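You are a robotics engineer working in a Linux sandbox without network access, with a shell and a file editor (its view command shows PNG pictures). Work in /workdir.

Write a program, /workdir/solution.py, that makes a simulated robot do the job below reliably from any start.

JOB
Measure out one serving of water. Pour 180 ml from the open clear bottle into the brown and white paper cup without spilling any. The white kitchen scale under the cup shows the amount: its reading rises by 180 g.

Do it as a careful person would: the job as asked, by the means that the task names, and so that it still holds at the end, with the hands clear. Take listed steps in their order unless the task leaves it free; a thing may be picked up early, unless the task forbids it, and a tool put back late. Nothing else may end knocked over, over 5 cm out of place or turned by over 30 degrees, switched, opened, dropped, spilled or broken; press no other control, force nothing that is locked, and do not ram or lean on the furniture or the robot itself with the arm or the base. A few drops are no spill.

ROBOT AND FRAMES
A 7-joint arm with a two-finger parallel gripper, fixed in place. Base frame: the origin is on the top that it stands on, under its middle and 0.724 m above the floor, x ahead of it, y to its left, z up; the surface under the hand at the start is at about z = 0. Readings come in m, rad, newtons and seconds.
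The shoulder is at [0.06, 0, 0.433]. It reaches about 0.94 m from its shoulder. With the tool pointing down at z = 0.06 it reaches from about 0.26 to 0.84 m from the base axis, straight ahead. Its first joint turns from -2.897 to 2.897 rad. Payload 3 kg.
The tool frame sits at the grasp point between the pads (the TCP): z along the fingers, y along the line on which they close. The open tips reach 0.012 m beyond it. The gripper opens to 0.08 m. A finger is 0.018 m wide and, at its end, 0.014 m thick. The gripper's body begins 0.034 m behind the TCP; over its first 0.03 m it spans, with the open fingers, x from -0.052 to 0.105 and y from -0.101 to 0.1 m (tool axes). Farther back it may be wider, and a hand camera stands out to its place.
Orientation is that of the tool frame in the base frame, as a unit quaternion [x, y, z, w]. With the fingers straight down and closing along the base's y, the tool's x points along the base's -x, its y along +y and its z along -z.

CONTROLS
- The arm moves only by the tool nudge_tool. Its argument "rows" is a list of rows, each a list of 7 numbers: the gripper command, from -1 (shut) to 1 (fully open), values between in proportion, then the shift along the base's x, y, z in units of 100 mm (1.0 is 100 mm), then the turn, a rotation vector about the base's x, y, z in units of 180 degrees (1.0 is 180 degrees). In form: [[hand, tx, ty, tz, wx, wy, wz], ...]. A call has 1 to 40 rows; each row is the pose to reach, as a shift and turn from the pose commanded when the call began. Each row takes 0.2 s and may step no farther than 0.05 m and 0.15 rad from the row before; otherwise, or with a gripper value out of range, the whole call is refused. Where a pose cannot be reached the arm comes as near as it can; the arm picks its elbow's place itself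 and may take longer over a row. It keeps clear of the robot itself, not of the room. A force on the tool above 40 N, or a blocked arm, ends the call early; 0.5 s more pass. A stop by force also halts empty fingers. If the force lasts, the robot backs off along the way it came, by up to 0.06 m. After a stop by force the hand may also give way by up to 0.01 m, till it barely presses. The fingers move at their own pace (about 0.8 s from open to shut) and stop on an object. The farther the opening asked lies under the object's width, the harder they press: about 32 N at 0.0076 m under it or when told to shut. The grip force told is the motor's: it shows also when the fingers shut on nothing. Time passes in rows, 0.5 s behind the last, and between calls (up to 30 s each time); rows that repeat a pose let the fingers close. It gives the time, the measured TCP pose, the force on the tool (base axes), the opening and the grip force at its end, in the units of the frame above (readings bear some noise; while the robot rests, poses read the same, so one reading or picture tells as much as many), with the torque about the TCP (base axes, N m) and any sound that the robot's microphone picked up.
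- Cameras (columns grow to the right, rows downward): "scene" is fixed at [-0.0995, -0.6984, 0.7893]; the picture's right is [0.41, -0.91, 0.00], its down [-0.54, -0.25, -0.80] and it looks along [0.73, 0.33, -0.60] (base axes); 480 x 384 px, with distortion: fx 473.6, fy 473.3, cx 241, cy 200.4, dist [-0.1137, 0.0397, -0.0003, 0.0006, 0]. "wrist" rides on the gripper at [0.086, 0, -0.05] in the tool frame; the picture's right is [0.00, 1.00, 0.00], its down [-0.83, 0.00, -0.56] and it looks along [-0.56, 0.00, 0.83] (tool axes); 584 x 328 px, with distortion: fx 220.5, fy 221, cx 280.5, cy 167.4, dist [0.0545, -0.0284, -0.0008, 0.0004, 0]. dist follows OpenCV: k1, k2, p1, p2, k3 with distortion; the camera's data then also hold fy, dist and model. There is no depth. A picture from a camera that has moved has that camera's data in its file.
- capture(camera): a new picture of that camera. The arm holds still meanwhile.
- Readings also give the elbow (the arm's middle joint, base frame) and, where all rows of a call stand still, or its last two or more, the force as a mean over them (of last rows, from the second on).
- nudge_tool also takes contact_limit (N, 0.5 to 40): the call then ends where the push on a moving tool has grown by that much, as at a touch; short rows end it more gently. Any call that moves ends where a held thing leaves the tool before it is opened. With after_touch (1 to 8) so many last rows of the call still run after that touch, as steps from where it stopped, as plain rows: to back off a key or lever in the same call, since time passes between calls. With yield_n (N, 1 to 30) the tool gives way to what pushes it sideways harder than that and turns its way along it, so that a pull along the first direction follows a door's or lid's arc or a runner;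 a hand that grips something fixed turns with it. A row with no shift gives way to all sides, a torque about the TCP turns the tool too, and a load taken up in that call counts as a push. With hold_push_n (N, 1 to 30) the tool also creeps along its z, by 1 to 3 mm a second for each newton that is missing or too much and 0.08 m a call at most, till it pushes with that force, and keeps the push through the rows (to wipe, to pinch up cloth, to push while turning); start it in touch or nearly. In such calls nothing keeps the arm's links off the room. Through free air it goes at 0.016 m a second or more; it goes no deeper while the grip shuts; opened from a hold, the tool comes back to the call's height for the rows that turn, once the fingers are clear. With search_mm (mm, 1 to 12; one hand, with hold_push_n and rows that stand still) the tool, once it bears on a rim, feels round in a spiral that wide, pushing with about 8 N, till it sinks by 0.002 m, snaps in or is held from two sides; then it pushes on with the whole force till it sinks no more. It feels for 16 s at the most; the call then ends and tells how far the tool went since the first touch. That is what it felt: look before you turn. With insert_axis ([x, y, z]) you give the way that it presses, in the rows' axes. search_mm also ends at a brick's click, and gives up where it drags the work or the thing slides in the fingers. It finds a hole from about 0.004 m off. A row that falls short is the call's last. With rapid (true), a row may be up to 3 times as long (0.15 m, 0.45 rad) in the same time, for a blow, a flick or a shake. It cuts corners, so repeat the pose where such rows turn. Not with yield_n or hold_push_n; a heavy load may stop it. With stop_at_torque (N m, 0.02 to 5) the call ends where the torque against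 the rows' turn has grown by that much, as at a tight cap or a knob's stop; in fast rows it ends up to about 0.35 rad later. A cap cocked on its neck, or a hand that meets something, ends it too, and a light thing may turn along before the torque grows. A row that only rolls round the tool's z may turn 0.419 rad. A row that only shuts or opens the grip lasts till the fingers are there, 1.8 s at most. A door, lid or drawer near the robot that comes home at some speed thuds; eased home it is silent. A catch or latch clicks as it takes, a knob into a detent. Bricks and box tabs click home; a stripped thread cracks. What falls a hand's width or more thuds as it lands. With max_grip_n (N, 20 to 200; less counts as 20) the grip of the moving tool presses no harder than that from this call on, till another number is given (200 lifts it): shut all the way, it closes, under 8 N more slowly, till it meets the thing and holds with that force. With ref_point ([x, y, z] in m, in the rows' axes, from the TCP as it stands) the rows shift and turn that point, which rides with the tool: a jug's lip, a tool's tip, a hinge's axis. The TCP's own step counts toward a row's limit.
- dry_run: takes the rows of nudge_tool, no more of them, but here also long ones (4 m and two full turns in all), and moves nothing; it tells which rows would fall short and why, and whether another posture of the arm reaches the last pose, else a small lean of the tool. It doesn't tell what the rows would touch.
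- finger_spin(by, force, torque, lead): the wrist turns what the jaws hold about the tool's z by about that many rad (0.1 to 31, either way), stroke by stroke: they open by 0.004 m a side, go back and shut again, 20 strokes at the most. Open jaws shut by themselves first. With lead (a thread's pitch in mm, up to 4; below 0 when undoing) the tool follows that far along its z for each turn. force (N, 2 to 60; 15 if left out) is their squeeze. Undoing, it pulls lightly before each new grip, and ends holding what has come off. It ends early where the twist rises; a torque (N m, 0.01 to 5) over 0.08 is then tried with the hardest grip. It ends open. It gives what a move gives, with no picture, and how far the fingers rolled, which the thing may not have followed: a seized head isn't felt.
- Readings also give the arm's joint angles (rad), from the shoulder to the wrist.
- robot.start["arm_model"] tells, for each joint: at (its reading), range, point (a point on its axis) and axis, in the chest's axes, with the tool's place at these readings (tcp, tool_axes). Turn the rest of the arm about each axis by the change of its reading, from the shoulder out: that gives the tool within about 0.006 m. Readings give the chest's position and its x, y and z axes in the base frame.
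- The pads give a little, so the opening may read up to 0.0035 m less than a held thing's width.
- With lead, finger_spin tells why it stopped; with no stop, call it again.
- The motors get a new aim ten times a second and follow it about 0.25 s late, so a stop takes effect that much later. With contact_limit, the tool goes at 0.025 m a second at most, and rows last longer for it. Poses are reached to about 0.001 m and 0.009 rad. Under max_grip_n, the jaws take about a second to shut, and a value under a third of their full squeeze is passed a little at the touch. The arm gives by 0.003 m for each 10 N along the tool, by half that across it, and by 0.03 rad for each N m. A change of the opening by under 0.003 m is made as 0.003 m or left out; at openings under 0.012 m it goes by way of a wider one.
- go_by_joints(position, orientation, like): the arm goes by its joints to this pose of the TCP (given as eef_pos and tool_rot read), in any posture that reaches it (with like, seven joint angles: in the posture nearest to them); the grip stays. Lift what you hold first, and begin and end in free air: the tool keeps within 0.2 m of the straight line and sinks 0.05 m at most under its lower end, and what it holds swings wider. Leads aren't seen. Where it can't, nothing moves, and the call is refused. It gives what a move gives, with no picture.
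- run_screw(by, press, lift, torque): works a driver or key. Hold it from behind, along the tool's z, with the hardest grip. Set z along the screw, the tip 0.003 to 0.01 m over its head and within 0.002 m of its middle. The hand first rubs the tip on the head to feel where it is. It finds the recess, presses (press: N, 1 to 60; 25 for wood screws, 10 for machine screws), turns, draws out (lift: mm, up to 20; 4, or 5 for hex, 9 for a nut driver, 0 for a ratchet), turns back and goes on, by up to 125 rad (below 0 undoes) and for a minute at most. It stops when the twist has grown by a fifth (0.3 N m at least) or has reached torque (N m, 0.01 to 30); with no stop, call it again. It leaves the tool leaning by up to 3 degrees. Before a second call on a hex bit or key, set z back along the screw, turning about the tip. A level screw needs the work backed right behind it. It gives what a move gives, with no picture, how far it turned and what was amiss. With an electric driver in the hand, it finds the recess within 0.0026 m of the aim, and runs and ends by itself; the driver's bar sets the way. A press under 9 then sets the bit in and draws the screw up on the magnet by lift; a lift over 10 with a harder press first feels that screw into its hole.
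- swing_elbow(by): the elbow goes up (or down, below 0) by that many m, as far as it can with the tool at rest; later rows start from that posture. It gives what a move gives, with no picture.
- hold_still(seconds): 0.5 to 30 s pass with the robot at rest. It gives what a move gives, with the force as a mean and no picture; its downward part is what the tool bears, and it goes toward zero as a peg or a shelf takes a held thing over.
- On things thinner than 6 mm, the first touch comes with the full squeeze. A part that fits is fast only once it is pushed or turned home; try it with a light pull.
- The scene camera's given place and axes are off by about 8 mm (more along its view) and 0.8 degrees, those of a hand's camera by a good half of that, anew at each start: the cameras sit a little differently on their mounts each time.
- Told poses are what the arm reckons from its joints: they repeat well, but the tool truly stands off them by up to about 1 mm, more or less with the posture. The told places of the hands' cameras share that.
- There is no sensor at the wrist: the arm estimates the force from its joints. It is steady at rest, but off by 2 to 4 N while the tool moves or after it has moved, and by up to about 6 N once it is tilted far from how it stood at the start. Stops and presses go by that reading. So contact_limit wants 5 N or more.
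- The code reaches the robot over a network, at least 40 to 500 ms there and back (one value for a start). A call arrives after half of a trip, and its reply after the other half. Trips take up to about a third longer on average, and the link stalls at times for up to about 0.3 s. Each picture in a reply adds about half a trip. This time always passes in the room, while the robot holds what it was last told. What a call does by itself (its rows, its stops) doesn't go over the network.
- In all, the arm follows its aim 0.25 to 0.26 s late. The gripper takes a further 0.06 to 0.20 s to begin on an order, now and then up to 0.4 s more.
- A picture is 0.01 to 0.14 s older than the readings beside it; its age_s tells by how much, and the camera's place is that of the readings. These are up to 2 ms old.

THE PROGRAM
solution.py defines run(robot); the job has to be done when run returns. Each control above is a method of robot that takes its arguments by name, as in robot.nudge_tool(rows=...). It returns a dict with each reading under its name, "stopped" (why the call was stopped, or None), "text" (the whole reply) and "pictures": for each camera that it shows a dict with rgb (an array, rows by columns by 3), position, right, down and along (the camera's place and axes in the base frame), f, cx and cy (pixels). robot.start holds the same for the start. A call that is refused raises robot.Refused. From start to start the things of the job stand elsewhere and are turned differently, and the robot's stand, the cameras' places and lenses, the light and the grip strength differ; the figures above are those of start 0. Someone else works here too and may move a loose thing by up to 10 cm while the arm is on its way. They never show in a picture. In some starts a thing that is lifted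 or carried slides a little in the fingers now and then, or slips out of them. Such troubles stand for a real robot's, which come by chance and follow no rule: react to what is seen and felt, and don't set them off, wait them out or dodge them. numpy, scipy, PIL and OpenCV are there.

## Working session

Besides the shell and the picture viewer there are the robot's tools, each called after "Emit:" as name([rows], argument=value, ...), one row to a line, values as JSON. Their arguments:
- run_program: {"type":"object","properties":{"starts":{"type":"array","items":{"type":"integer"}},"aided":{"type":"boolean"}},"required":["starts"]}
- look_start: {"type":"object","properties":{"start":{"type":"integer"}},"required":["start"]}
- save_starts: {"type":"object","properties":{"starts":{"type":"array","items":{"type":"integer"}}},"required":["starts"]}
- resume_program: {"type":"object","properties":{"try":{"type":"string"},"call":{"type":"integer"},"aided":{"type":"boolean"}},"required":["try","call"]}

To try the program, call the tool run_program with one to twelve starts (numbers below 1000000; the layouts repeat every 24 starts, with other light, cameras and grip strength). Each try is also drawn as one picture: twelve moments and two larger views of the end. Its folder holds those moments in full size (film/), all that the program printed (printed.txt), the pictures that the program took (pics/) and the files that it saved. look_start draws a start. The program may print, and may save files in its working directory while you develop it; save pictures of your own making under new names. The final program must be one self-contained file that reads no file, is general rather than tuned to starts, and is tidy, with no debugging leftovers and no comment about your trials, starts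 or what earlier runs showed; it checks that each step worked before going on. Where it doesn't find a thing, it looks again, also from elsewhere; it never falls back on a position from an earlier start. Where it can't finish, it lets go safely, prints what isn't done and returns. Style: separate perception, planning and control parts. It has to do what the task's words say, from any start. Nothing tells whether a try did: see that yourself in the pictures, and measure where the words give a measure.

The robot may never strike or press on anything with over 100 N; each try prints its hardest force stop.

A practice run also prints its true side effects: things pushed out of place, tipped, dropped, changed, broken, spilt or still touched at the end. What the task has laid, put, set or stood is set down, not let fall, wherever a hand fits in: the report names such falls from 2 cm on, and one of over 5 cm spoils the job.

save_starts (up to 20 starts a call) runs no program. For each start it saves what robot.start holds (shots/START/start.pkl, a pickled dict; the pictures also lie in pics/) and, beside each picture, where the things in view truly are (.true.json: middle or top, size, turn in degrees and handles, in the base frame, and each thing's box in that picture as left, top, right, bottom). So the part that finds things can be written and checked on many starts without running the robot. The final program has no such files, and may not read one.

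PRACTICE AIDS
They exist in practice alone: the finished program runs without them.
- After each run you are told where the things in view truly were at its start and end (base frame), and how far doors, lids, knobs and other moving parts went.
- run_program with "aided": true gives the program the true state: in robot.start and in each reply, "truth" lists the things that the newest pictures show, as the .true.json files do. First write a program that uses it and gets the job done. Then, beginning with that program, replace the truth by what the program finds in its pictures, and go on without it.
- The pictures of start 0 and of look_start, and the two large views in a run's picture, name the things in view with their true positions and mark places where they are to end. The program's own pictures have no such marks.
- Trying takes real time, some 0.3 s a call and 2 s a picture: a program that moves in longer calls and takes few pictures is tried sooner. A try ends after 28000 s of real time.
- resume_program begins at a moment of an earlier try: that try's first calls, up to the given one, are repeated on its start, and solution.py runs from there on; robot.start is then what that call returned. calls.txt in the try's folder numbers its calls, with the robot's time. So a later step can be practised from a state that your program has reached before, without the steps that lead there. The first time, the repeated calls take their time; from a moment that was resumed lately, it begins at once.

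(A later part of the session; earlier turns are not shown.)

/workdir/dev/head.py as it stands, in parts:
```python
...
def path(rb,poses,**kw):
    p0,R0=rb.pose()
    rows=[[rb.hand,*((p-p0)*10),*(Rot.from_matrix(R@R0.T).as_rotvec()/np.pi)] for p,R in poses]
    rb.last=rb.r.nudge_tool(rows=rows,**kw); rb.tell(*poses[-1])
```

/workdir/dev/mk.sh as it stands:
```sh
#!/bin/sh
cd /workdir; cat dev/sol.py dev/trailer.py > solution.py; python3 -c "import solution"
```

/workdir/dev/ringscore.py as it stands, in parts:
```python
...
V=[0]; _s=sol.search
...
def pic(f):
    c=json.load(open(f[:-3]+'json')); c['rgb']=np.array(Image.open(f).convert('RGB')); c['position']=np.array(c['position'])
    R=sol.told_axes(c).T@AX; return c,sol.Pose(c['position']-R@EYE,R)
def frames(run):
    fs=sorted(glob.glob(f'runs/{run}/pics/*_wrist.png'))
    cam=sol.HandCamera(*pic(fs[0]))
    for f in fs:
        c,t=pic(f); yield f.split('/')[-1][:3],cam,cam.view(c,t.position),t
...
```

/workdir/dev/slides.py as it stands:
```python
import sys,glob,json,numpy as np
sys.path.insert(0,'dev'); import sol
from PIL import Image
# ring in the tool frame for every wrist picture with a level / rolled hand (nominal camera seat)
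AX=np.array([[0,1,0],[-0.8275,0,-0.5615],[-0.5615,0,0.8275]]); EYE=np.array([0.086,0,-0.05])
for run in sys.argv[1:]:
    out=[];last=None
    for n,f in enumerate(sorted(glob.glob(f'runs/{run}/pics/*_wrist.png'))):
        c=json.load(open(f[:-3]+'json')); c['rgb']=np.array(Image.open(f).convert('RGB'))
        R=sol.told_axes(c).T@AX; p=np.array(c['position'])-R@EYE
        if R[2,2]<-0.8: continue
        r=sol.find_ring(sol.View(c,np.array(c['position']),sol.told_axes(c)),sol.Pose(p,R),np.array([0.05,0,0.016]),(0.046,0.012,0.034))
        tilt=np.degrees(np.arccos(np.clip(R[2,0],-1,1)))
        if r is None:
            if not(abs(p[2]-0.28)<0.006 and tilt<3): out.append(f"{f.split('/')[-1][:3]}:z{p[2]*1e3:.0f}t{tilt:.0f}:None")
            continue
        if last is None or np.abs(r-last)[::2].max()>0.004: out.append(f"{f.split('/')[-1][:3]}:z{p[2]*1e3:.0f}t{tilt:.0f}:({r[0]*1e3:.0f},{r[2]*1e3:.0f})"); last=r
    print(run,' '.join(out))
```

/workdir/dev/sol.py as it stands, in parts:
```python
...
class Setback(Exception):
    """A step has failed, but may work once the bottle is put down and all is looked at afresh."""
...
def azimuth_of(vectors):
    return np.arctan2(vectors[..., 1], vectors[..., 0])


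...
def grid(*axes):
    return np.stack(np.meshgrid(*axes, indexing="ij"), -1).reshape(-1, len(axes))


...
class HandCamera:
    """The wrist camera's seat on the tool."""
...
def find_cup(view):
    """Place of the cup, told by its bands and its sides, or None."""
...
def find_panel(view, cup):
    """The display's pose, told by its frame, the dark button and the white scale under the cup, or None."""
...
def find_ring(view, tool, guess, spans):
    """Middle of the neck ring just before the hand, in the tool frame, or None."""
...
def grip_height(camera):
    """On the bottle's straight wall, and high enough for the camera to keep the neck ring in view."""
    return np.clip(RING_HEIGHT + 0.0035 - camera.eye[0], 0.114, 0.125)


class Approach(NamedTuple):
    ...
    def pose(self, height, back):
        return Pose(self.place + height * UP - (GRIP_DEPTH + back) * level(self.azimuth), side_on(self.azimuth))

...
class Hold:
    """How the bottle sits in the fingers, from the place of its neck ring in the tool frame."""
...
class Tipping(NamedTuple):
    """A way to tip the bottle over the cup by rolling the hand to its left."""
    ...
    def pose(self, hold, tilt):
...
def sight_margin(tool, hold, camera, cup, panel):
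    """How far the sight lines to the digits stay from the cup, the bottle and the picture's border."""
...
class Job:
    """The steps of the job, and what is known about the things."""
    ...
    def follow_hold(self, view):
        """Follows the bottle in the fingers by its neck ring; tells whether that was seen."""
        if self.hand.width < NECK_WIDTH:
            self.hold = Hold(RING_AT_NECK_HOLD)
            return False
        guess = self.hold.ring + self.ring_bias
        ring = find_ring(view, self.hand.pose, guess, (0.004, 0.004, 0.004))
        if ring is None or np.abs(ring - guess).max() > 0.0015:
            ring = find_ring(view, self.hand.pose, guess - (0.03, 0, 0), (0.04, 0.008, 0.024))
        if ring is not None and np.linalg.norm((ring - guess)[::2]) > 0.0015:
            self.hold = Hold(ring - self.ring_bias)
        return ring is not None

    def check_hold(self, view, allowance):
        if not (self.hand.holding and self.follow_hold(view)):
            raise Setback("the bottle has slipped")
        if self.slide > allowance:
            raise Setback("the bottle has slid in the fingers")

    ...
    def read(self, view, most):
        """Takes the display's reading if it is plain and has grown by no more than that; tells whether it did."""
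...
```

```bash
cd /workdir; cat > dev/ringreplay.py <<'E'
import sys; sys.path.insert(0,'dev')
from ringscore import *
class H: width=0.06
for run in sys.argv[1:]:
    j=sol.Job.__new__(sol.Job); j.hand=H(); j.hold=None; out=[]; low=9; jumps=0; miss=0
    for n,cam,v,t in frames(run):
        tilt=np.degrees(np.arccos(np.clip(t.rotation[2,0],-1,1)))
        if t.rotation[2,2]<-0.8: j.hold=None
        if t.rotation[2,2]<-0.8 or tilt<20: continue
        j.hand.pose=t
        if j.hold is None:
            r=sol.find_ring(v,t,np.array([0.075,0,0.003]),(0.014,0.006,0.008)); j.ring_bias=r*(0,1,0); j.hold=sol.Hold(r)
        old=j.hold.ring; ok=j.follow_hold(v); low=min(low,V[0][1]); miss+=not ok
        if not ok or np.abs(j.hold.ring-old).max()>0: out.append(f"{n}/{tilt:.0f}:{np.round(V[0][0][::2]*1e3,1).tolist()}{V[0][1]:.2f}{'' if ok else ' MISS'}")
    print(run,round(low,2),miss,len(out),' '.join(out[:8]))
E
python3 dev/ringreplay.py 020_start729 020_start726 020_start730 020_start721 019_start499 019_start494 019_start492
```

```text
020_start729 0.39 0 4 078/92:[78.2, -0.5]0.48 083/95:[77.8, -2.2]0.44 085/96:[76.6, 0.8]0.39 087/97:[77.9, -2.9]0.44
020_start726 0.48 0 1 026/42:[71.2, 1.5]0.57
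020_start730 0.46 0 3 031/66:[85.6, 0.5]0.60 056/83:[85.1, 2.0]0.54 077/91:[85.8, 0.2]0.49
020_start721 0.44 0 4 128/92:[79.8, 5.1]0.44 147/84:[80.8, 1.6]0.59 153/93:[79.6, 5.4]0.44 168/84:[80.8, 1.6]0.58
019_start499 0.56 0 0 
019_start494 0.57 0 0 
019_start492 0.6 0 0 
```

```bash
cd /workdir; python3 - <<'E'
p='dev/sol.py'; s=open(p).read()
def rep(a,b):
    global s
    assert s.count(a)==1,(s.count(a),a); s=s.replace(a,b)
rep('''            ring = find_ring(view, self.hand.pose, guess - (0.03, 0, 0), (0.04, 0.008, 0.024))
''','''            anywhere = find_ring(view, self.hand.pose, guess - (0.03, 0, 0), (0.04, 0.008, 0.024))
            ring = ring if anywhere is None else anywhere
''')
rep('''raise Setback("the bottle has slipped")''','''raise Setback("the bottle is no longer seen in the fingers")''')
open(p,'w').write(s)
E
python3 dev/ringreplay.py 020_start729 020_start726 | cut -c1-200; awk 'length>120' dev/sol.py; cp dev/sol.py solution.py; cp dev/sol.py dev/sol_v6.py; python3 -c "import solution"; diff dev/sol_v5.py solution.py
```

```text
020_start729 0.39 0 4 078/92:[78.2, -0.5]0.48 083/95:[77.8, -2.2]0.44 085/96:[76.6, 0.8]0.39 087/97:[77.9, -2.9]0.44
020_start726 0.48 0 1 026/42:[71.2, 1.5]0.57
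825c825,826
<             ring = find_ring(view, self.hand.pose, guess - (0.03, 0, 0), (0.04, 0.008, 0.024))
---
>             anywhere = find_ring(view, self.hand.pose, guess - (0.03, 0, 0), (0.04, 0.008, 0.024))
>             ring = ring if anywhere is None else anywhere
832c833
<             raise Setback("the bottle has slipped")
---
>             raise Setback("the bottle is no longer seen in the fingers")
```

Emit:
run_program(starts=[9601,9603,9605,9607,9609,9610,9612,9614,9616,9618,9620,9622])

```text
start 9601: the program ran to its end; ended at 155 s after 131 calls; force stops 0; side effects: none; picture: runs/021_start9601/film.png
truly, at the start (base frame, m): water bottle middle [0.358, -0.502, 0.107], turned -68.0 degrees; paper cup middle [0.659, -0.647, 0.074], turned -45.0 degrees; hand gel cap middle [0.593, -0.368, 0.081], turned -25.0 degrees
truly, at the end (base frame, m): water bottle middle [0.357, -0.499, 0.107], turned -68.0 degrees; paper cup middle [0.659, -0.647, 0.074], turned -45.0 degrees; hand gel cap middle [0.593, -0.368, 0.081], turned -25.0 degrees; hand gel bottle middle [0.593, -0.368, 0.04], turned -25.0 degrees
truly, parts that move: kitchen scale tare button slides from 0 (shut) to 2 (open) mm: -0 at the start, -0 to -0 on the way, -0 at the end; bell plunger slides from 0 (shut) to 5 (open) mm: -0 at the start, -0 to -0 on the way, -0 at the end
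Poured 183 g of 180 g.

start 9603: the program ran to its end; ended at 181 s after 184 calls; force stops 0; side effects: none; picture: runs/021_start9603/film.png
truly, at the start (base frame, m): water bottle middle [0.554, -0.435, 0.107], turned -148.0 degrees; paper cup middle [0.659, -0.647, 0.074], turned -45.0 degrees; reversi disc middle [0.374, -0.019, 0.057], turned -126.0 degrees; reversi disc middle [0.406, -0.047, 0.057], turned -15.0 degrees; reversi disc middle [0.406, 0.01, 0.057], turned 86.0 degrees; reversi disc middle [0.347, 0.01, 0.057], turned 123.0 degrees; reversi disc middle [0.434, -0.017, 0.057], turned 160.0 degrees; reversi disc middle [0.374, 0.04, 0.057], turned -25.0 degrees; reversi disc middle [0.435, -0.079, 0.057], turned 22.0 degrees; reversi disc middle [0.465, -0.045, 0.057], turned -89.0 degrees; reversi disc middle [0.438, 0.045, 0.057], turned -99.0 degrees; reversi disc middle [0.466, 0.011, 0.057], turned 12.0 degrees; reversi disc middle [0.405, 0.072, 0.057], turned -173.0 degrees; reversi disc middle [0.345, 0.072, 0.057], turned -136.0 degrees; reversi disc middle [0.465, -0.106, 0.057], turned 96.0 degrees; reversi disc middle [0.494, -0.019, 0.057], turned -163.0 degrees
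truly, at the end (base frame, m): water bottle middle [0.561, -0.437, 0.107], turned -161.0 degrees; paper cup middle [0.659, -0.647, 0.074], turned -45.0 degrees; hand gel cap middle [0.593, -0.368, 0.081], turned -25.0 degrees; tablet middle [0.682, -0.317, 0.077], turned -73.0 degrees; hand gel bottle middle [0.593, -0.368, 0.04], turned -25.0 degrees; tablet stand middle [0.683, -0.317, 0.051], turned -73.0 degrees; reversi disc middle [0.498, -0.136, 0.057], turned 133.0 degrees; reversi disc middle [0.527, -0.108, 0.057], turned -32.0 degrees; reversi disc middle [0.465, -0.106, 0.057], turned 96.0 degrees
truly, parts that move: clock pause key slides from 0 (shut) to 2 (open) mm: -0 at the start, -0 to -0 on the way, -0 at the end; black clock key slides from 0 (shut) to 4 (open) mm: -0 at the start, -0 to -0 on the way, -0 at the end; clock reset key slides from 0 (shut) to 2 (open) mm: -0 at the start, -0 to -0 on the way, -0 at the end; clock power switch slides from 0 (shut) to 18 (open) mm: 0 at the start, 0 to 0 on the way, 0 at the end; white clock key slides from 0 (shut) to 4 (open) mm: -0 at the start, -0 to -0 on the way, -0 at the end; count key slides from 0 (shut) to 3 (open) mm: -0 at the start, -0 to -0 on the way, -0 at the end; bell plunger slides from 0 (shut) to 5 (open) mm: -0 at the start, -0 to -0 on the way, -0 at the end; tablet volume minus key slides from 0 (shut) to 1 (open) mm: -0 at the start, -0 to -0 on the way, -0 at the end
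Setback: there is no way to pour with the display in view.
Poured 179 g of 180 g.

start 9605: the program ran to its end; ended at 128 s after 108 calls; force stops 0; side effects: none; picture: runs/021_start9605/film.png
truly, at the start (base frame, m): water bottle middle [0.345, -0.369, 0.107], turned -159.0 degrees; paper cup middle [0.659, -0.647, 0.074], turned -45.0 degrees
truly, at the end (base frame, m): water bottle middle [0.344, -0.367, 0.107], turned -159.0 degrees; paper cup middle [0.659, -0.647, 0.074], turned -45.0 degrees; hand gel cap middle [0.593, -0.368, 0.081], turned -25.0 degrees; hand gel bottle middle [0.593, -0.368, 0.04], turned -25.0 degrees; tablet middle [0.682, -0.317, 0.077], turned -73.0 degrees; tablet stand middle [0.683, -0.317, 0.051], turned -73.0 degrees
truly, parts that move: bell plunger slides from 0 (shut) to 5 (open) mm: -0 at the start, -0 to -0 on the way, -0 at the end; kitchen scale tare button slides from 0 (shut) to 2 (open) mm: -0 at the start, -0 to -0 on the way, -0 at the end
Poured 178 g of 180 g.

start 9607: the program ran to its end; ended at 143 s after 121 calls; force stops 0; side effects: none; picture: runs/021_start9607/film.png
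truly, at the start (base frame, m): water bottle middle [0.604, 0.032, 0.107], turned -155.0 degrees; paper cup middle [0.974, 0.008, 0.074], turned 0.0 degrees; reversi disc middle [0.411, 0.297, 0.057], turned -44.0 degrees; reversi disc middle [0.369, 0.295, 0.057], turned -155.0 degrees; reversi disc middle [0.413, 0.336, 0.057], turned -118.0 degrees; reversi disc middle [0.413, 0.251, 0.057], turned 67.0 degrees; reversi disc middle [0.372, 0.337, 0.057], turned 57.0 degrees; reversi disc middle [0.37, 0.254, 0.057], turned 30.0 degrees; reversi disc middle [0.457, 0.295, 0.057], turned 104.0 degrees; reversi disc middle [0.455, 0.337, 0.057], turned -7.0 degrees; reversi disc middle [0.454, 0.254, 0.057], turned 141.0 degrees; reversi disc middle [0.33, 0.294, 0.057], turned 131.0 degrees; reversi disc middle [0.415, 0.38, 0.057], turned 94.0 degrees; reversi disc middle [0.328, 0.341, 0.057], turned -54.0 degrees; reversi disc middle [0.37, 0.378, 0.057], turned -17.0 degrees; reversi disc middle [0.328, 0.251, 0.057], turned -81.0 degrees
truly, at the end (base frame, m): water bottle middle [0.601, 0.028, 0.107], turned -146.0 degrees; paper cup middle [0.974, 0.008, 0.074], turned 0.0 degrees; hand gel cap middle [0.73, 0.158, 0.081], turned 20.0 degrees; hand gel bottle middle [0.73, 0.158, 0.04], turned 20.0 degrees; reversi disc middle [0.499, 0.255, 0.057], turned 178.0 degrees; reversi disc middle [0.454, 0.254, 0.057], turned 141.0 degrees; tablet middle [0.756, 0.258, 0.077], turned -28.0 degrees; reversi disc middle [0.499, 0.296, 0.057], turned 13.0 degrees; reversi disc middle [0.413, 0.251, 0.057], turned 67.0 degrees; reversi disc middle [0.457, 0.295, 0.057], turned 104.0 degrees; reversi disc middle [0.37, 0.254, 0.057], turned 30.0 degrees; tablet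 stand middle [0.757, 0.259, 0.051], turned -28.0 degrees; reversi disc middle [0.411, 0.297, 0.057], turned -44.0 degrees; reversi disc middle [0.497, 0.34, 0.057], turned -24.0 degrees
truly, parts that move: bell plunger slides from 0 (shut) to 5 (open) mm: -0 at the start, -0 to -0 on the way, -0 at the end; kitchen scale tare button slides from 0 (shut) to 2 (open) mm: -0 at the start, -0 to -0 on the way, -0 at the end
Poured 180 g of 180 g.

start 9609: the program ran to its end; ended at 108 s after 118 calls; force stops 0; side effects: none; picture: runs/021_start9609/film.png
truly, at the start (base frame, m): water bottle middle [0.461, -0.505, 0.107], turned -27.0 degrees; paper cup middle [0.659, -0.647, 0.074], turned -45.0 degrees; hand gel cap middle [0.593, -0.368, 0.081], turned -25.0 degrees
truly, at the end (base frame, m): water bottle middle [0.462, -0.503, 0.107], turned -26.0 degrees; paper cup middle [0.659, -0.647, 0.074], turned -45.0 degrees; hand gel cap middle [0.593, -0.368, 0.081], turned -25.0 degrees; hand gel bottle middle [0.593, -0.368, 0.04], turned -25.0 degrees; tablet middle [0.682, -0.317, 0.077], turned -73.0 degrees; tablet stand middle [0.683, -0.317, 0.051], turned -73.0 degrees
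truly, parts that move: tablet volume minus key slides from 0 (shut) to 1 (open) mm: -0 at the start, -0 to -0 on the way, -0 at the end; bell plunger slides from 0 (shut) to 5 (open) mm: -0 at the start, -0 to -0 on the way, -0 at the end; kitchen scale tare button slides from 0 (shut) to 2 (open) mm: -0 at the start, -0 to -0 on the way, -0 at the end
Poured 178 g of 180 g.

start 9610: the program ran to its end; ended at 147 s after 106 calls; force stops 0; side effects: none; picture: runs/021_start9610/film.png
truly, at the start (base frame, m): water bottle middle [0.368, -0.276, 0.107], turned 19.0 degrees; paper cup middle [0.659, -0.648, 0.074], turned -45.0 degrees
truly, at the end (base frame, m): water bottle middle [0.371, -0.269, 0.107], turned 20.0 degrees; paper cup middle [0.659, -0.648, 0.074], turned -45.0 degrees; hand gel cap middle [0.592, -0.369, 0.081], turned -25.0 degrees; tablet middle [0.682, -0.317, 0.077], turned -73.0 degrees; hand gel bottle middle [0.592, -0.369, 0.04], turned -25.0 degrees; tablet stand middle [0.683, -0.317, 0.051], turned -73.0 degrees; reversi disc middle [0.556, -0.076, 0.057], turned -69.0 degrees; reversi disc middle [0.585, -0.048, 0.057], turned -106.0 degrees; reversi disc middle [0.554, -0.021, 0.057], turned -143.0 degrees
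truly, parts that move: bell plunger slides from 0 (shut) to 5 (open) mm: -0 at the start, -0 to -0 on the way, -0 at the end; kitchen scale tare button slides from 0 (shut) to 2 (open) mm: -0 at the start, -0 to -0 on the way, -0 at the end
Poured 179 g of 180 g.

start 9612: the program ran to its end; ended at 130 s after 131 calls; force stops 0; side effects: none; picture: runs/021_start9612/film.png
truly, at the start (base frame, m): water bottle middle [0.505, -0.481, 0.107], turned -81.0 degrees; paper cup middle [0.659, -0.648, 0.074], turned -45.0 degrees; hand gel cap middle [0.592, -0.369, 0.081], turned -25.0 degrees; reversi disc middle [0.498, -0.137, 0.057], turned 133.0 degrees; reversi disc middle [0.465, -0.106, 0.057], turned 96.0 degrees; reversi disc middle [0.435, -0.079, 0.057], turned 22.0 degrees; reversi disc middle [0.527, -0.108, 0.057], turned -32.0 degrees; reversi disc middle [0.496, -0.079, 0.057], turned 59.0 degrees; reversi disc middle [0.406, -0.047, 0.057], turned -15.0 degrees; hand gel bottle middle [0.592, -0.369, 0.04], turned -25.0 degrees; reversi disc middle [0.465, -0.045, 0.057], turned -89.0 degrees; tablet middle [0.682, -0.317, 0.077], turned -73.0 degrees; reversi disc middle [0.556, -0.076, 0.057], turned -69.0 degrees
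truly, at the end (base frame, m): water bottle middle [0.505, -0.482, 0.107], turned -78.0 degrees; paper cup middle [0.659, -0.648, 0.074], turned -45.0 degrees; hand gel cap middle [0.592, -0.369, 0.081], turned -25.0 degrees; hand gel bottle middle [0.592, -0.369, 0.04], turned -25.0 degrees; tablet middle [0.682, -0.317, 0.077], turned -73.0 degrees; tablet stand middle [0.683, -0.317, 0.051], turned -73.0 degrees; reversi disc middle [0.498, -0.137, 0.057], turned 133.0 degrees; kitchen scale middle [0.646, -0.66, 0.009], turned -45.0 degrees
truly, parts that move: kitchen scale tare button slides from 0 (shut) to 2 (open) mm: -0 at the start, -0 to -0 on the way, -0 at the end; bell plunger slides from 0 (shut) to 5 (open) mm: -0 at the start, -0 to -0 on the way, -0 at the end; tablet power key slides from 0 (shut) to 1 (open) mm: -0 at the start, -0 to -0 on the way, -0 at the end; tablet volume minus key slides from 0 (shut) to 1 (open) mm: -0 at the start, -0 to -0 on the way, -0 at the end
Poured 180 g of 180 g.

start 9614: the program ran to its end; ended at 126 s after 135 calls; force stops 0; side effects: none; picture: runs/021_start9614/film.png
truly, at the start (base frame, m): water bottle middle [0.33, -0.323, 0.107], turned 138.0 degrees; paper cup middle [0.659, -0.647, 0.074], turned -45.0 degrees; reversi disc middle [0.498, -0.136, 0.057], turned 133.0 degrees; reversi disc middle [0.465, -0.106, 0.057], turned 96.0 degrees; reversi disc middle [0.435, -0.079, 0.057], turned 22.0 degrees; reversi disc middle [0.527, -0.108, 0.057], turned -32.0 degrees; reversi disc middle [0.496, -0.079, 0.057], turned 59.0 degrees; reversi disc middle [0.465, -0.045, 0.057], turned -89.0 degrees; reversi disc middle [0.406, -0.047, 0.057], turned -15.0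 degrees; reversi disc middle [0.556, -0.075, 0.057], turned -69.0 degrees; reversi disc middle [0.525, -0.048, 0.057], turned -52.0 degrees; reversi disc middle [0.434, -0.017, 0.057], turned 160.0 degrees; reversi disc middle [0.494, -0.019, 0.057], turned -163.0 degrees; reversi disc middle [0.374, -0.019, 0.057], turned -126.0 degrees; reversi disc middle [0.554, -0.021, 0.057], turned -143.0 degrees; reversi disc middle [0.586, -0.047, 0.057], turned -106.0 degrees
truly, at the end (base frame, m): water bottle middle [0.332, -0.324, 0.107], turned 140.0 degrees; paper cup middle [0.659, -0.647, 0.074], turned -45.0 degrees; hand gel cap middle [0.593, -0.368, 0.081], turned -25.0 degrees; tablet middle [0.682, -0.317, 0.077], turned -73.0 degrees; tablet stand middle [0.683, -0.317, 0.051], turned -73.0 degrees; reversi disc middle [0.527, -0.108, 0.057], turned -32.0 degrees; reversi disc middle [0.496, -0.079, 0.057], turned 59.0 degrees
truly, parts that move: bell plunger slides from 0 (shut) to 5 (open) mm: -0 at the start, -0 to -0 on the way, -0 at the end; kitchen scale tare button slides from 0 (shut) to 2 (open) mm: -0 at the start, -0 to -0 on the way, -0 at the end
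Poured 179 g of 180 g.

start 9616: the program ran to its end; ended at 121 s after 151 calls; force stops 0; side effects: none; picture: runs/021_start9616/film.png
truly, at the start (base frame, m): water bottle middle [0.323, -0.416, 0.107], turned -144.0 degrees; paper cup middle [0.659, -0.648, 0.074], turned -45.0 degrees; reversi disc middle [0.498, -0.137, 0.057], turned 133.0 degrees; reversi disc middle [0.527, -0.108, 0.057], turned -32.0 degrees; reversi disc middle [0.465, -0.106, 0.057], turned 96.0 degrees; reversi disc middle [0.496, -0.079, 0.057], turned 59.0 degrees; reversi disc middle [0.556, -0.076, 0.057], turned -69.0 degrees; reversi disc middle [0.435, -0.079, 0.057], turned 22.0 degrees; reversi disc middle [0.525, -0.048, 0.057], turned -52.0 degrees; hand gel cap middle [0.592, -0.369, 0.081], turned -25.0 degrees; reversi disc middle [0.465, -0.045, 0.057], turned -89.0 degrees; reversi disc middle [0.585, -0.048, 0.057], turned -106.0 degrees; reversi disc middle [0.494, -0.019, 0.057], turned -163.0 degrees; reversi disc middle [0.554, -0.021, 0.057], turned -143.0 degrees; tablet middle [0.682, -0.317, 0.077], turned -73.0 degrees; reversi disc middle [0.406, -0.047, 0.057], turned -15.0 degrees
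truly, at the end (base frame, m): water bottle middle [0.322, -0.414, 0.107], turned -145.0 degrees; paper cup middle [0.659, -0.648, 0.074], turned -45.0 degrees; hand gel cap middle [0.592, -0.369, 0.081], turned -25.0 degrees
truly, parts that move: bell plunger slides from 0 (shut) to 5 (open) mm: -0 at the start, -0 to -0 on the way, -0 at the end; kitchen scale tare button slides from 0 (shut) to 2 (open) mm: -0 at the start, -0 to -0 on the way, -0 at the end
Poured 180 g of 180 g.

start 9618: the program ran to its end; ended at 117 s after 120 calls; force stops 0; side effects: none; picture: runs/021_start9618/film.png
truly, at the start (base frame, m): water bottle middle [0.519, -0.584, 0.107], turned -16.0 degrees; paper cup middle [0.659, -0.647, 0.074], turned -45.0 degrees
truly, at the end (base frame, m): water bottle middle [0.518, -0.582, 0.107], turned -16.0 degrees; paper cup middle [0.659, -0.647, 0.074], turned -45.0 degrees; hand gel cap middle [0.593, -0.368, 0.081], turned -25.0 degrees; hand gel bottle middle [0.593, -0.368, 0.04], turned -25.0 degrees; kitchen scale middle [0.647, -0.66, 0.009], turned -45.0 degrees; tablet middle [0.682, -0.317, 0.077], turned -73.0 degrees; kitchen scale tare button middle [0.625, -0.76, 0.019], slid to -0.0 (shut 0.0, open 0.002); tablet stand middle [0.683, -0.317, 0.051], turned -73.0 degrees
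truly, parts that move: kitchen scale tare button slides from 0 (shut) to 2 (open) mm: -0 at the start, -0 to -0 on the way, -0 at the end; bell plunger slides from 0 (shut) to 5 (open) mm: -0 at the start, -0 to -0 on the way, -0 at the end
Poured 178 g of 180 g.

start 9620: the program ran to its end; ended at 142 s after 123 calls; force stops 0; side effects: none; picture: runs/021_start9620/film.png
truly, at the start (base frame, m): water bottle middle [0.74, 0.057, 0.107], turned -4.0 degrees; paper cup middle [0.974, 0.008, 0.074], turned 0.0 degrees; reversi disc middle [0.454, 0.254, 0.057], turned 141.0 degrees; reversi disc middle [0.499, 0.255, 0.057], turned 178.0 degrees; reversi disc middle [0.413, 0.251, 0.057], turned 67.0 degrees; reversi disc middle [0.37, 0.254, 0.057], turned 30.0 degrees; reversi disc middle [0.457, 0.295, 0.057], turned 104.0 degrees; reversi disc middle [0.499, 0.296, 0.057], turned 13.0 degrees; reversi disc middle [0.411, 0.297, 0.057], turned -44.0 degrees; reversi disc middle [0.328, 0.251, 0.057], turned -81.0 degrees; reversi disc middle [0.369, 0.295, 0.057], turned -155.0 degrees; hand gel cap middle [0.73, 0.158, 0.081], turned 20.0 degrees; reversi disc middle [0.455, 0.337, 0.057], turned -7.0 degrees; reversi disc middle [0.289, 0.252, 0.057], turned 168.0 degrees; reversi disc middle [0.497, 0.34, 0.057], turned -24.0 degrees; reversi disc middle [0.33, 0.294, 0.057], turned 131.0 degrees
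truly, at the end (base frame, m): water bottle middle [0.733, 0.057, 0.107], turned 0.0 degrees; paper cup middle [0.974, 0.008, 0.074], turned 0.0 degrees; hand gel cap middle [0.73, 0.158, 0.081], turned 20.0 degrees; hand gel bottle middle [0.73, 0.158, 0.04], turned 20.0 degrees; tablet middle [0.756, 0.258, 0.077], turned -28.0 degrees; tablet stand middle [0.757, 0.259, 0.051], turned -28.0 degrees; reversi disc middle [0.499, 0.255, 0.057], turned 178.0 degrees; reversi disc middle [0.499, 0.296, 0.057], turned 13.0 degrees; reversi disc middle [0.454, 0.254, 0.057], turned 141.0 degrees
truly, parts that move: bell plunger slides from 0 (shut) to 5 (open) mm: -0 at the start, -0 to -0 on the way, -0 at the end; tablet volume plus key slides from 0 (shut) to 1 (open) mm: -0 at the start, -0 to -0 on the way, -0 at the end; tablet volume minus key slides from 0 (shut) to 1 (open) mm: -0 at the start, -0 to -0 on the way, -0 at the end; kitchen scale tare button slides from 0 (shut) to 2 (open) mm: -0 at the start, -0 to -0 on the way, -0 at the end; tablet power key slides from 0 (shut) to 1 (open) mm: -0 at the start, -0 to -0 on the way, -0 at the end
Poured 179 g of 180 g.

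start 9622: the program ran to its end; ended at 124 s after 139 calls; force stops 0; side effects: none; picture: runs/021_start9622/film.png
truly, at the start (base frame, m): water bottle middle [0.748, 0.079, 0.107], turned 96.0 degrees; paper cup middle [0.974, 0.008, 0.074], turned 0.0 degrees; reversi disc middle [0.413, 0.251, 0.057], turned 67.0 degrees; reversi disc middle [0.454, 0.254, 0.057], turned 141.0 degrees; reversi disc middle [0.37, 0.254, 0.057], turned 30.0 degrees; reversi disc middle [0.499, 0.255, 0.057], turned 178.0 degrees; reversi disc middle [0.328, 0.251, 0.057], turned -81.0 degrees; reversi disc middle [0.411, 0.297, 0.057], turned -44.0 degrees; reversi disc middle [0.457, 0.295, 0.057], turned 104.0 degrees; reversi disc middle [0.369, 0.295, 0.057], turned -155.0 degrees; reversi disc middle [0.289, 0.252, 0.057], turned 168.0 degrees; reversi disc middle [0.499, 0.296, 0.057], turned 13.0 degrees; reversi disc middle [0.33, 0.294, 0.057], turned 131.0 degrees; reversi disc middle [0.413, 0.336, 0.057], turned -118.0 degrees; reversi disc middle [0.455, 0.337, 0.057], turned -7.0 degrees; reversi disc middle [0.372, 0.337, 0.057], turned 57.0 degrees
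truly, at the end (base frame, m): water bottle middle [0.747, 0.079, 0.107], turned 97.0 degrees; paper cup middle [0.974, 0.008, 0.074], turned 0.0 degrees; hand gel cap middle [0.73, 0.158, 0.081], turned 20.0 degrees; hand gel bottle middle [0.73, 0.158, 0.04], turned 20.0 degrees; tablet middle [0.756, 0.258, 0.077], turned -28.0 degrees; tablet stand middle [0.757, 0.259, 0.051], turned -28.0 degrees; reversi disc middle [0.499, 0.255, 0.057], turned 178.0 degrees; reversi disc middle [0.499, 0.296, 0.057], turned 13.0 degrees; reversi disc middle [0.454, 0.254, 0.057], turned 141.0 degrees
truly, parts that move: bell plunger slides from 0 (shut) to 5 (open) mm: -0 at the start, -0 to -0 on the way, -0 at the end; tablet volume minus key slides from 0 (shut) to 1 (open) mm: -0 at the start, -0 to -0 on the way, -0 at the end; kitchen scale tare button slides from 0 (shut) to 2 (open) mm: -0 at the start, -0 to -0 on the way, -0 at the end; tablet power key slides from 0 (shut) to 1 (open) mm: -0 at the start, -0 to -0 on the way, -0 at the end; tablet volume plus key slides from 0 (shut) to 1 (open) mm: -0 at the start, -0 to -0 on the way, -0 at the end
Poured 181 g of 180 g.
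```

```bash
cd /workdir; python3 dev/verify.py $(cd runs; ls -d 021_*); python3 - <<'E'
from PIL import Image
im=Image.open('/workdir/dev/m.png'); im.resize((1350,758)).save('/workdir/dev/m1.png')
E
python3 dev/slides.py $(cd runs; ls -d 021_*) | cut -c1-330; head -32 runs/021_start9603/calls.txt | tr '\n' ';'
```

```text
021_start9601 009:z115t0:(79,52) 012:z115t0:(80,9) 076:z167t92:(79,15) 146:z115t0:(80,9) 148:z115t0:(79,50)
021_start9603 016:z119t1:(82,39) 019:z119t0:(83,-2) 024:z134t0:(74,0) 041:z131t1:(72,-7) 044:z131t0:(71,36) 058:z119t0:(83,38) 061:z119t0:(83,-2) 188:z263t2:(77,5) 200:z124t3:(77,16) 203:z125t0:(77,36)
021_start9605 009:z115t0:(83,47) 012:z115t0:(82,7) 122:z115t0:(83,47)
021_start9607 009:z120t0:(83,42) 012:z120t0:(83,0) 092:z170t94:(80,8) 097:z156t84:(82,2) 103:z169t93:(80,8) 105:z169t93:(82,2) 112:z169t94:(81,6) 116:z155t84:(82,2) 137:z121t0:(82,40)
021_start9609 009:z120t0:(83,46) 012:z121t0:(82,5) 130:z120t0:(83,46)
021_start9610 009:z115t0:(82,48) 012:z115t0:(82,8) 116:z114t0:(82,3) 123:z114t0:(82,48)
021_start9612 009:z114t0:(81,50) 012:z115t0:(81,6) 031:z139t66:(81,11) 145:z114t0:(81,47)
021_start9614 009:z117t0:(83,44) 012:z117t0:(83,3) 132:z258t1:(79,2) 149:z121t0:(79,46)
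021_start9616 009:z122t1:(83,39) 012:z121t0:(83,-3) 089:z168t92:(82,2) 163:z122t0:(83,-4) 165:z122t0:(82,37)
021_start9618 014:z119t0:(84,42) 017:z120t0:(83,2) 090:z165t91:(82,8) 130:z120t0:(83,3) 133:z119t0:(83,44)
021_start9620 009:z117t0:(83,39) 012:z118t0:(83,-0) 031:z141t66:(80,11) 040:z140t72:(82,2) 136:z118t1:(82,-7) 139:z118t0:(82,40)
021_start9622 009:z125t0:(83,39) 012:z125t1:(83,-1) 079:z164t90:(82,6) 152:z124t0:(84,-0) 154:z125t0:(83,38)
1 2.0 s go_by_joints;2 2.1 s capture;3 4.8 s go_by_joints;4 4.9 s capture;5 9.1 s go_by_joints;6 9.2 s capture;7 13.8 s go_by_joints;8 13.9 s capture;9 19.8 s go_by_joints;10 21.2 s nudge_tool;11 21.3 s capture;12 28.4 s nudge_tool;13 28.5 s capture;14 29.3 s nudge_tool;15 30.7 s nudge_tool;16 30.8 s capture;17 32.8 s nudge_tool;18 32.9 s capture;19 34.8 s nudge_tool;20 34.9 s capture;21 37.4 s nudge_tool;22 37.5 s capture;23 38.8 s capture;24 38.9 s capture;25 42.8 s nudge_tool;26 42.8 s capture;27 45.1 s nudge_tool;28 45.1 s capture;29 46.8 s nudge_tool;30 46.9 s capture;31 47.7 s nudge_tool;32 49.7 s nudge_tool;
```

View /workdir/dev/m1.png

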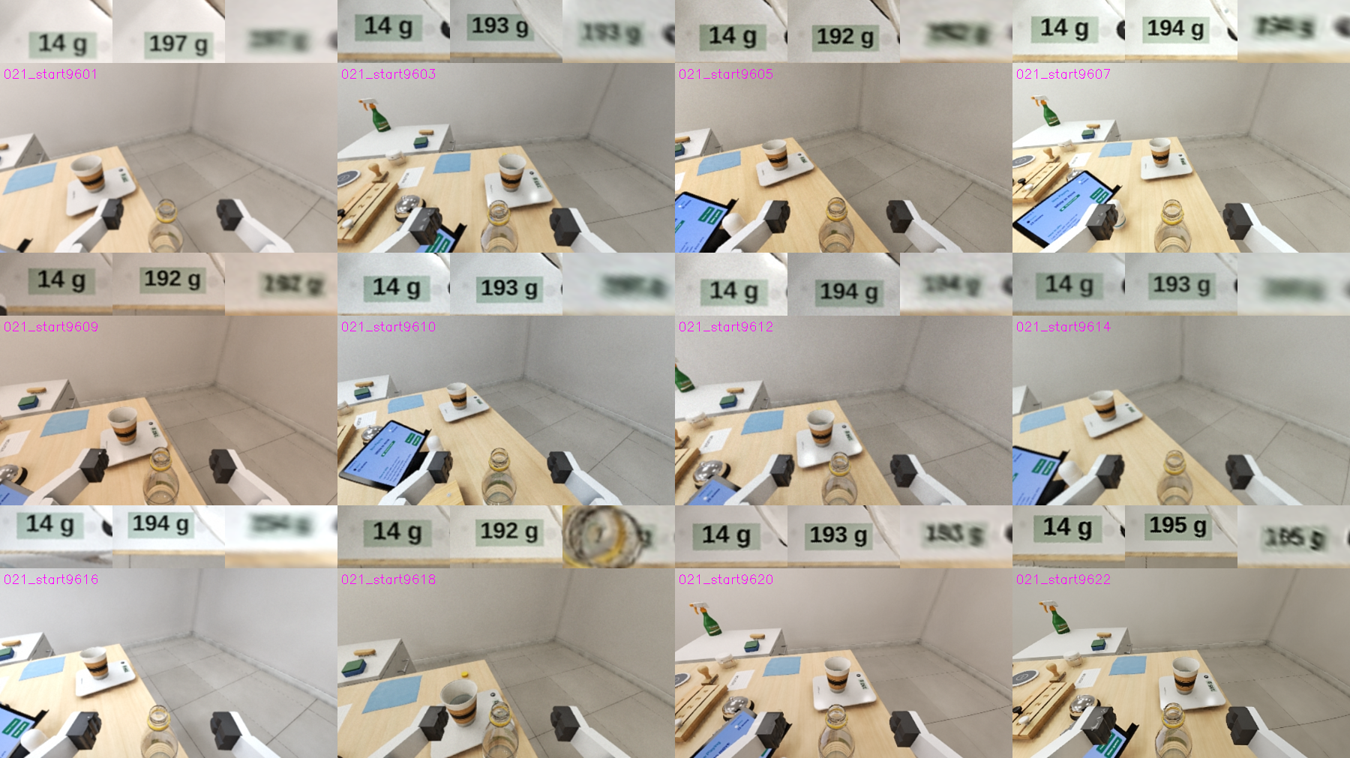

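```bash
cd /workdir; python3 - <<'E'
import sys; sys.path.insert(0,'dev')
from ringscore import *
def best(hold,cam,cup,panel):
    radial=sol.azimuth_of(cup-np.array([0.06,0,0])); offs=((0.010,0.0),(0.016,0.008),(0.022,0.008),(0.017,0.015),(0.022,0.0),(0.016,-0.008))
    T=[sol.Tipping(cup,radial+min(y,-0.56),radial+y,p,*o) for y,p in np.radians(sol.grid(np.arange(-58,-21,4),np.arange(0,31,5))) for o in offs]
    m=np.array([min(sol.sight_margin(t.pose(hold,a),hold,cam,cup,panel) for a in (66,84,100)) for t in T]); return round(m.max()*1e3,1),(m>0).sum()
for n,cam,v,t in frames('021_start9603'):
    if int(n)>56: break
    if t.rotation[2,2]<-0.8:
        cup=sol.find_cup(v); panel=None if cup is None else sol.find_panel(v,cup)
        print(n,None if cup is None else cup.round(3),None if panel is None else panel.round(4))
        if panel is not None: print('   ',[best(sol.Hold(np.array([x,0,z])),cam,cup,panel) for x,z in ((0.081,0.004),(0.072,0.005),(0.072,0.002))])
print(cam.eye)
E
```

```text
000 None None
002 None None
004 None None
007 None None
009 [ 0.664 -0.646  0.   ] [ 0.5917 -0.7211 -0.0378]
    [(np.float64(4.5), np.int64(34)), (np.float64(2.4), np.int64(10)), (np.float64(0.3), np.int64(2))]
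051 [ 0.665 -0.646  0.   ] [ 0.5895 -0.7197 -0.0378]
    [(np.float64(5.3), np.int64(41)), (np.float64(3.5), np.int64(17)), (np.float64(1.1), np.int64(4))]
[ 0.08482256  0.00237898 -0.04544338]
```

```bash
cd /workdir; cat > dev/margins.py <<'E'
import sys; sys.path.insert(0,'dev')
from ringscore import *
import pickle
def best(hold,cam,cup,panel):
    radial=sol.azimuth_of(cup-np.array([0.06,0,0])); offs=((0.010,0.0),(0.016,0.008),(0.022,0.008),(0.017,0.015),(0.022,0.0),(0.016,-0.008))
    T=[sol.Tipping(cup,radial+min(y,-0.56),radial+y,p,*o) for y,p in np.radians(sol.grid(np.arange(-58,-21,4),np.arange(0,31,5))) for o in offs]
    m=np.array([min(sol.sight_margin(t.pose(hold,a),hold,cam,cup,panel) for a in (66,84,100)) for t in T]); return m.max()*1e3
res=[]
fs=sorted(glob.glob('runs/01[589]_*/pics/000_wrist.png')+glob.glob('runs/02*/pics/000_wrist.png')+glob.glob('shots/*/pics/*wrist.png'))
for f in fs:
    cam=sol.HandCamera(*pic(f)); h=sol.Hold(np.array([0.2-sol.grip_height(cam),0,0.004]))
    res.append((best(h,cam,np.array([0.659,-0.647,0]),np.array([0.5855,-0.7215,-0.0393])),best(h,cam,np.array([0.974,0.008,0]),np.array([0.9747,-0.0967,0.0])),*cam.eye*1e3))
res=np.array(res); print(len(res)); print(np.percentile(res,[0,5,25,50,100],axis=0).round(1)); print(res[np.argsort(res[:,0])[:4]].round(1))
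E
python3 dev/margins.py
```

```text
98
[[  3.6   3.5  76.2  -7.9 -61.1]
 [  4.2   4.1  81.4  -4.3 -59.5]
 [  6.5   6.8  84.6  -1.2 -55.3]
 [  7.5   7.9  86.8   0.2 -52.2]
 [ 12.1  12.5  96.6   9.1 -38.1]]
[[  3.6   3.6  83.7   4.4 -44.8]
 [  3.7   3.8  84.8   4.9 -47. ]
 [  3.7   3.7  82.8   4.4 -45.1]
 [  3.9   3.9  78.    0.2 -38.1]]
```

```bash
cd /workdir && md5sum solution.py dev/sol.py dev/sol_v6.py && python -c "import ast;ast.parse(open('solution.py').read());print('parses')" && wc -l solution.py && grep -nE "open\(|pickle|truth|\.json|imwrite|np\.load|np\.save" solution.py; ls
```

```text
efb6d8aaec11d82f655821a8da4a8a61  solution.py
efb6d8aaec11d82f655821a8da4a8a61  dev/sol.py
efb6d8aaec11d82f655821a8da4a8a61  dev/sol_v6.py
parses
986 solution.py
dev
pics
runs
shots
solution.py
start0
```

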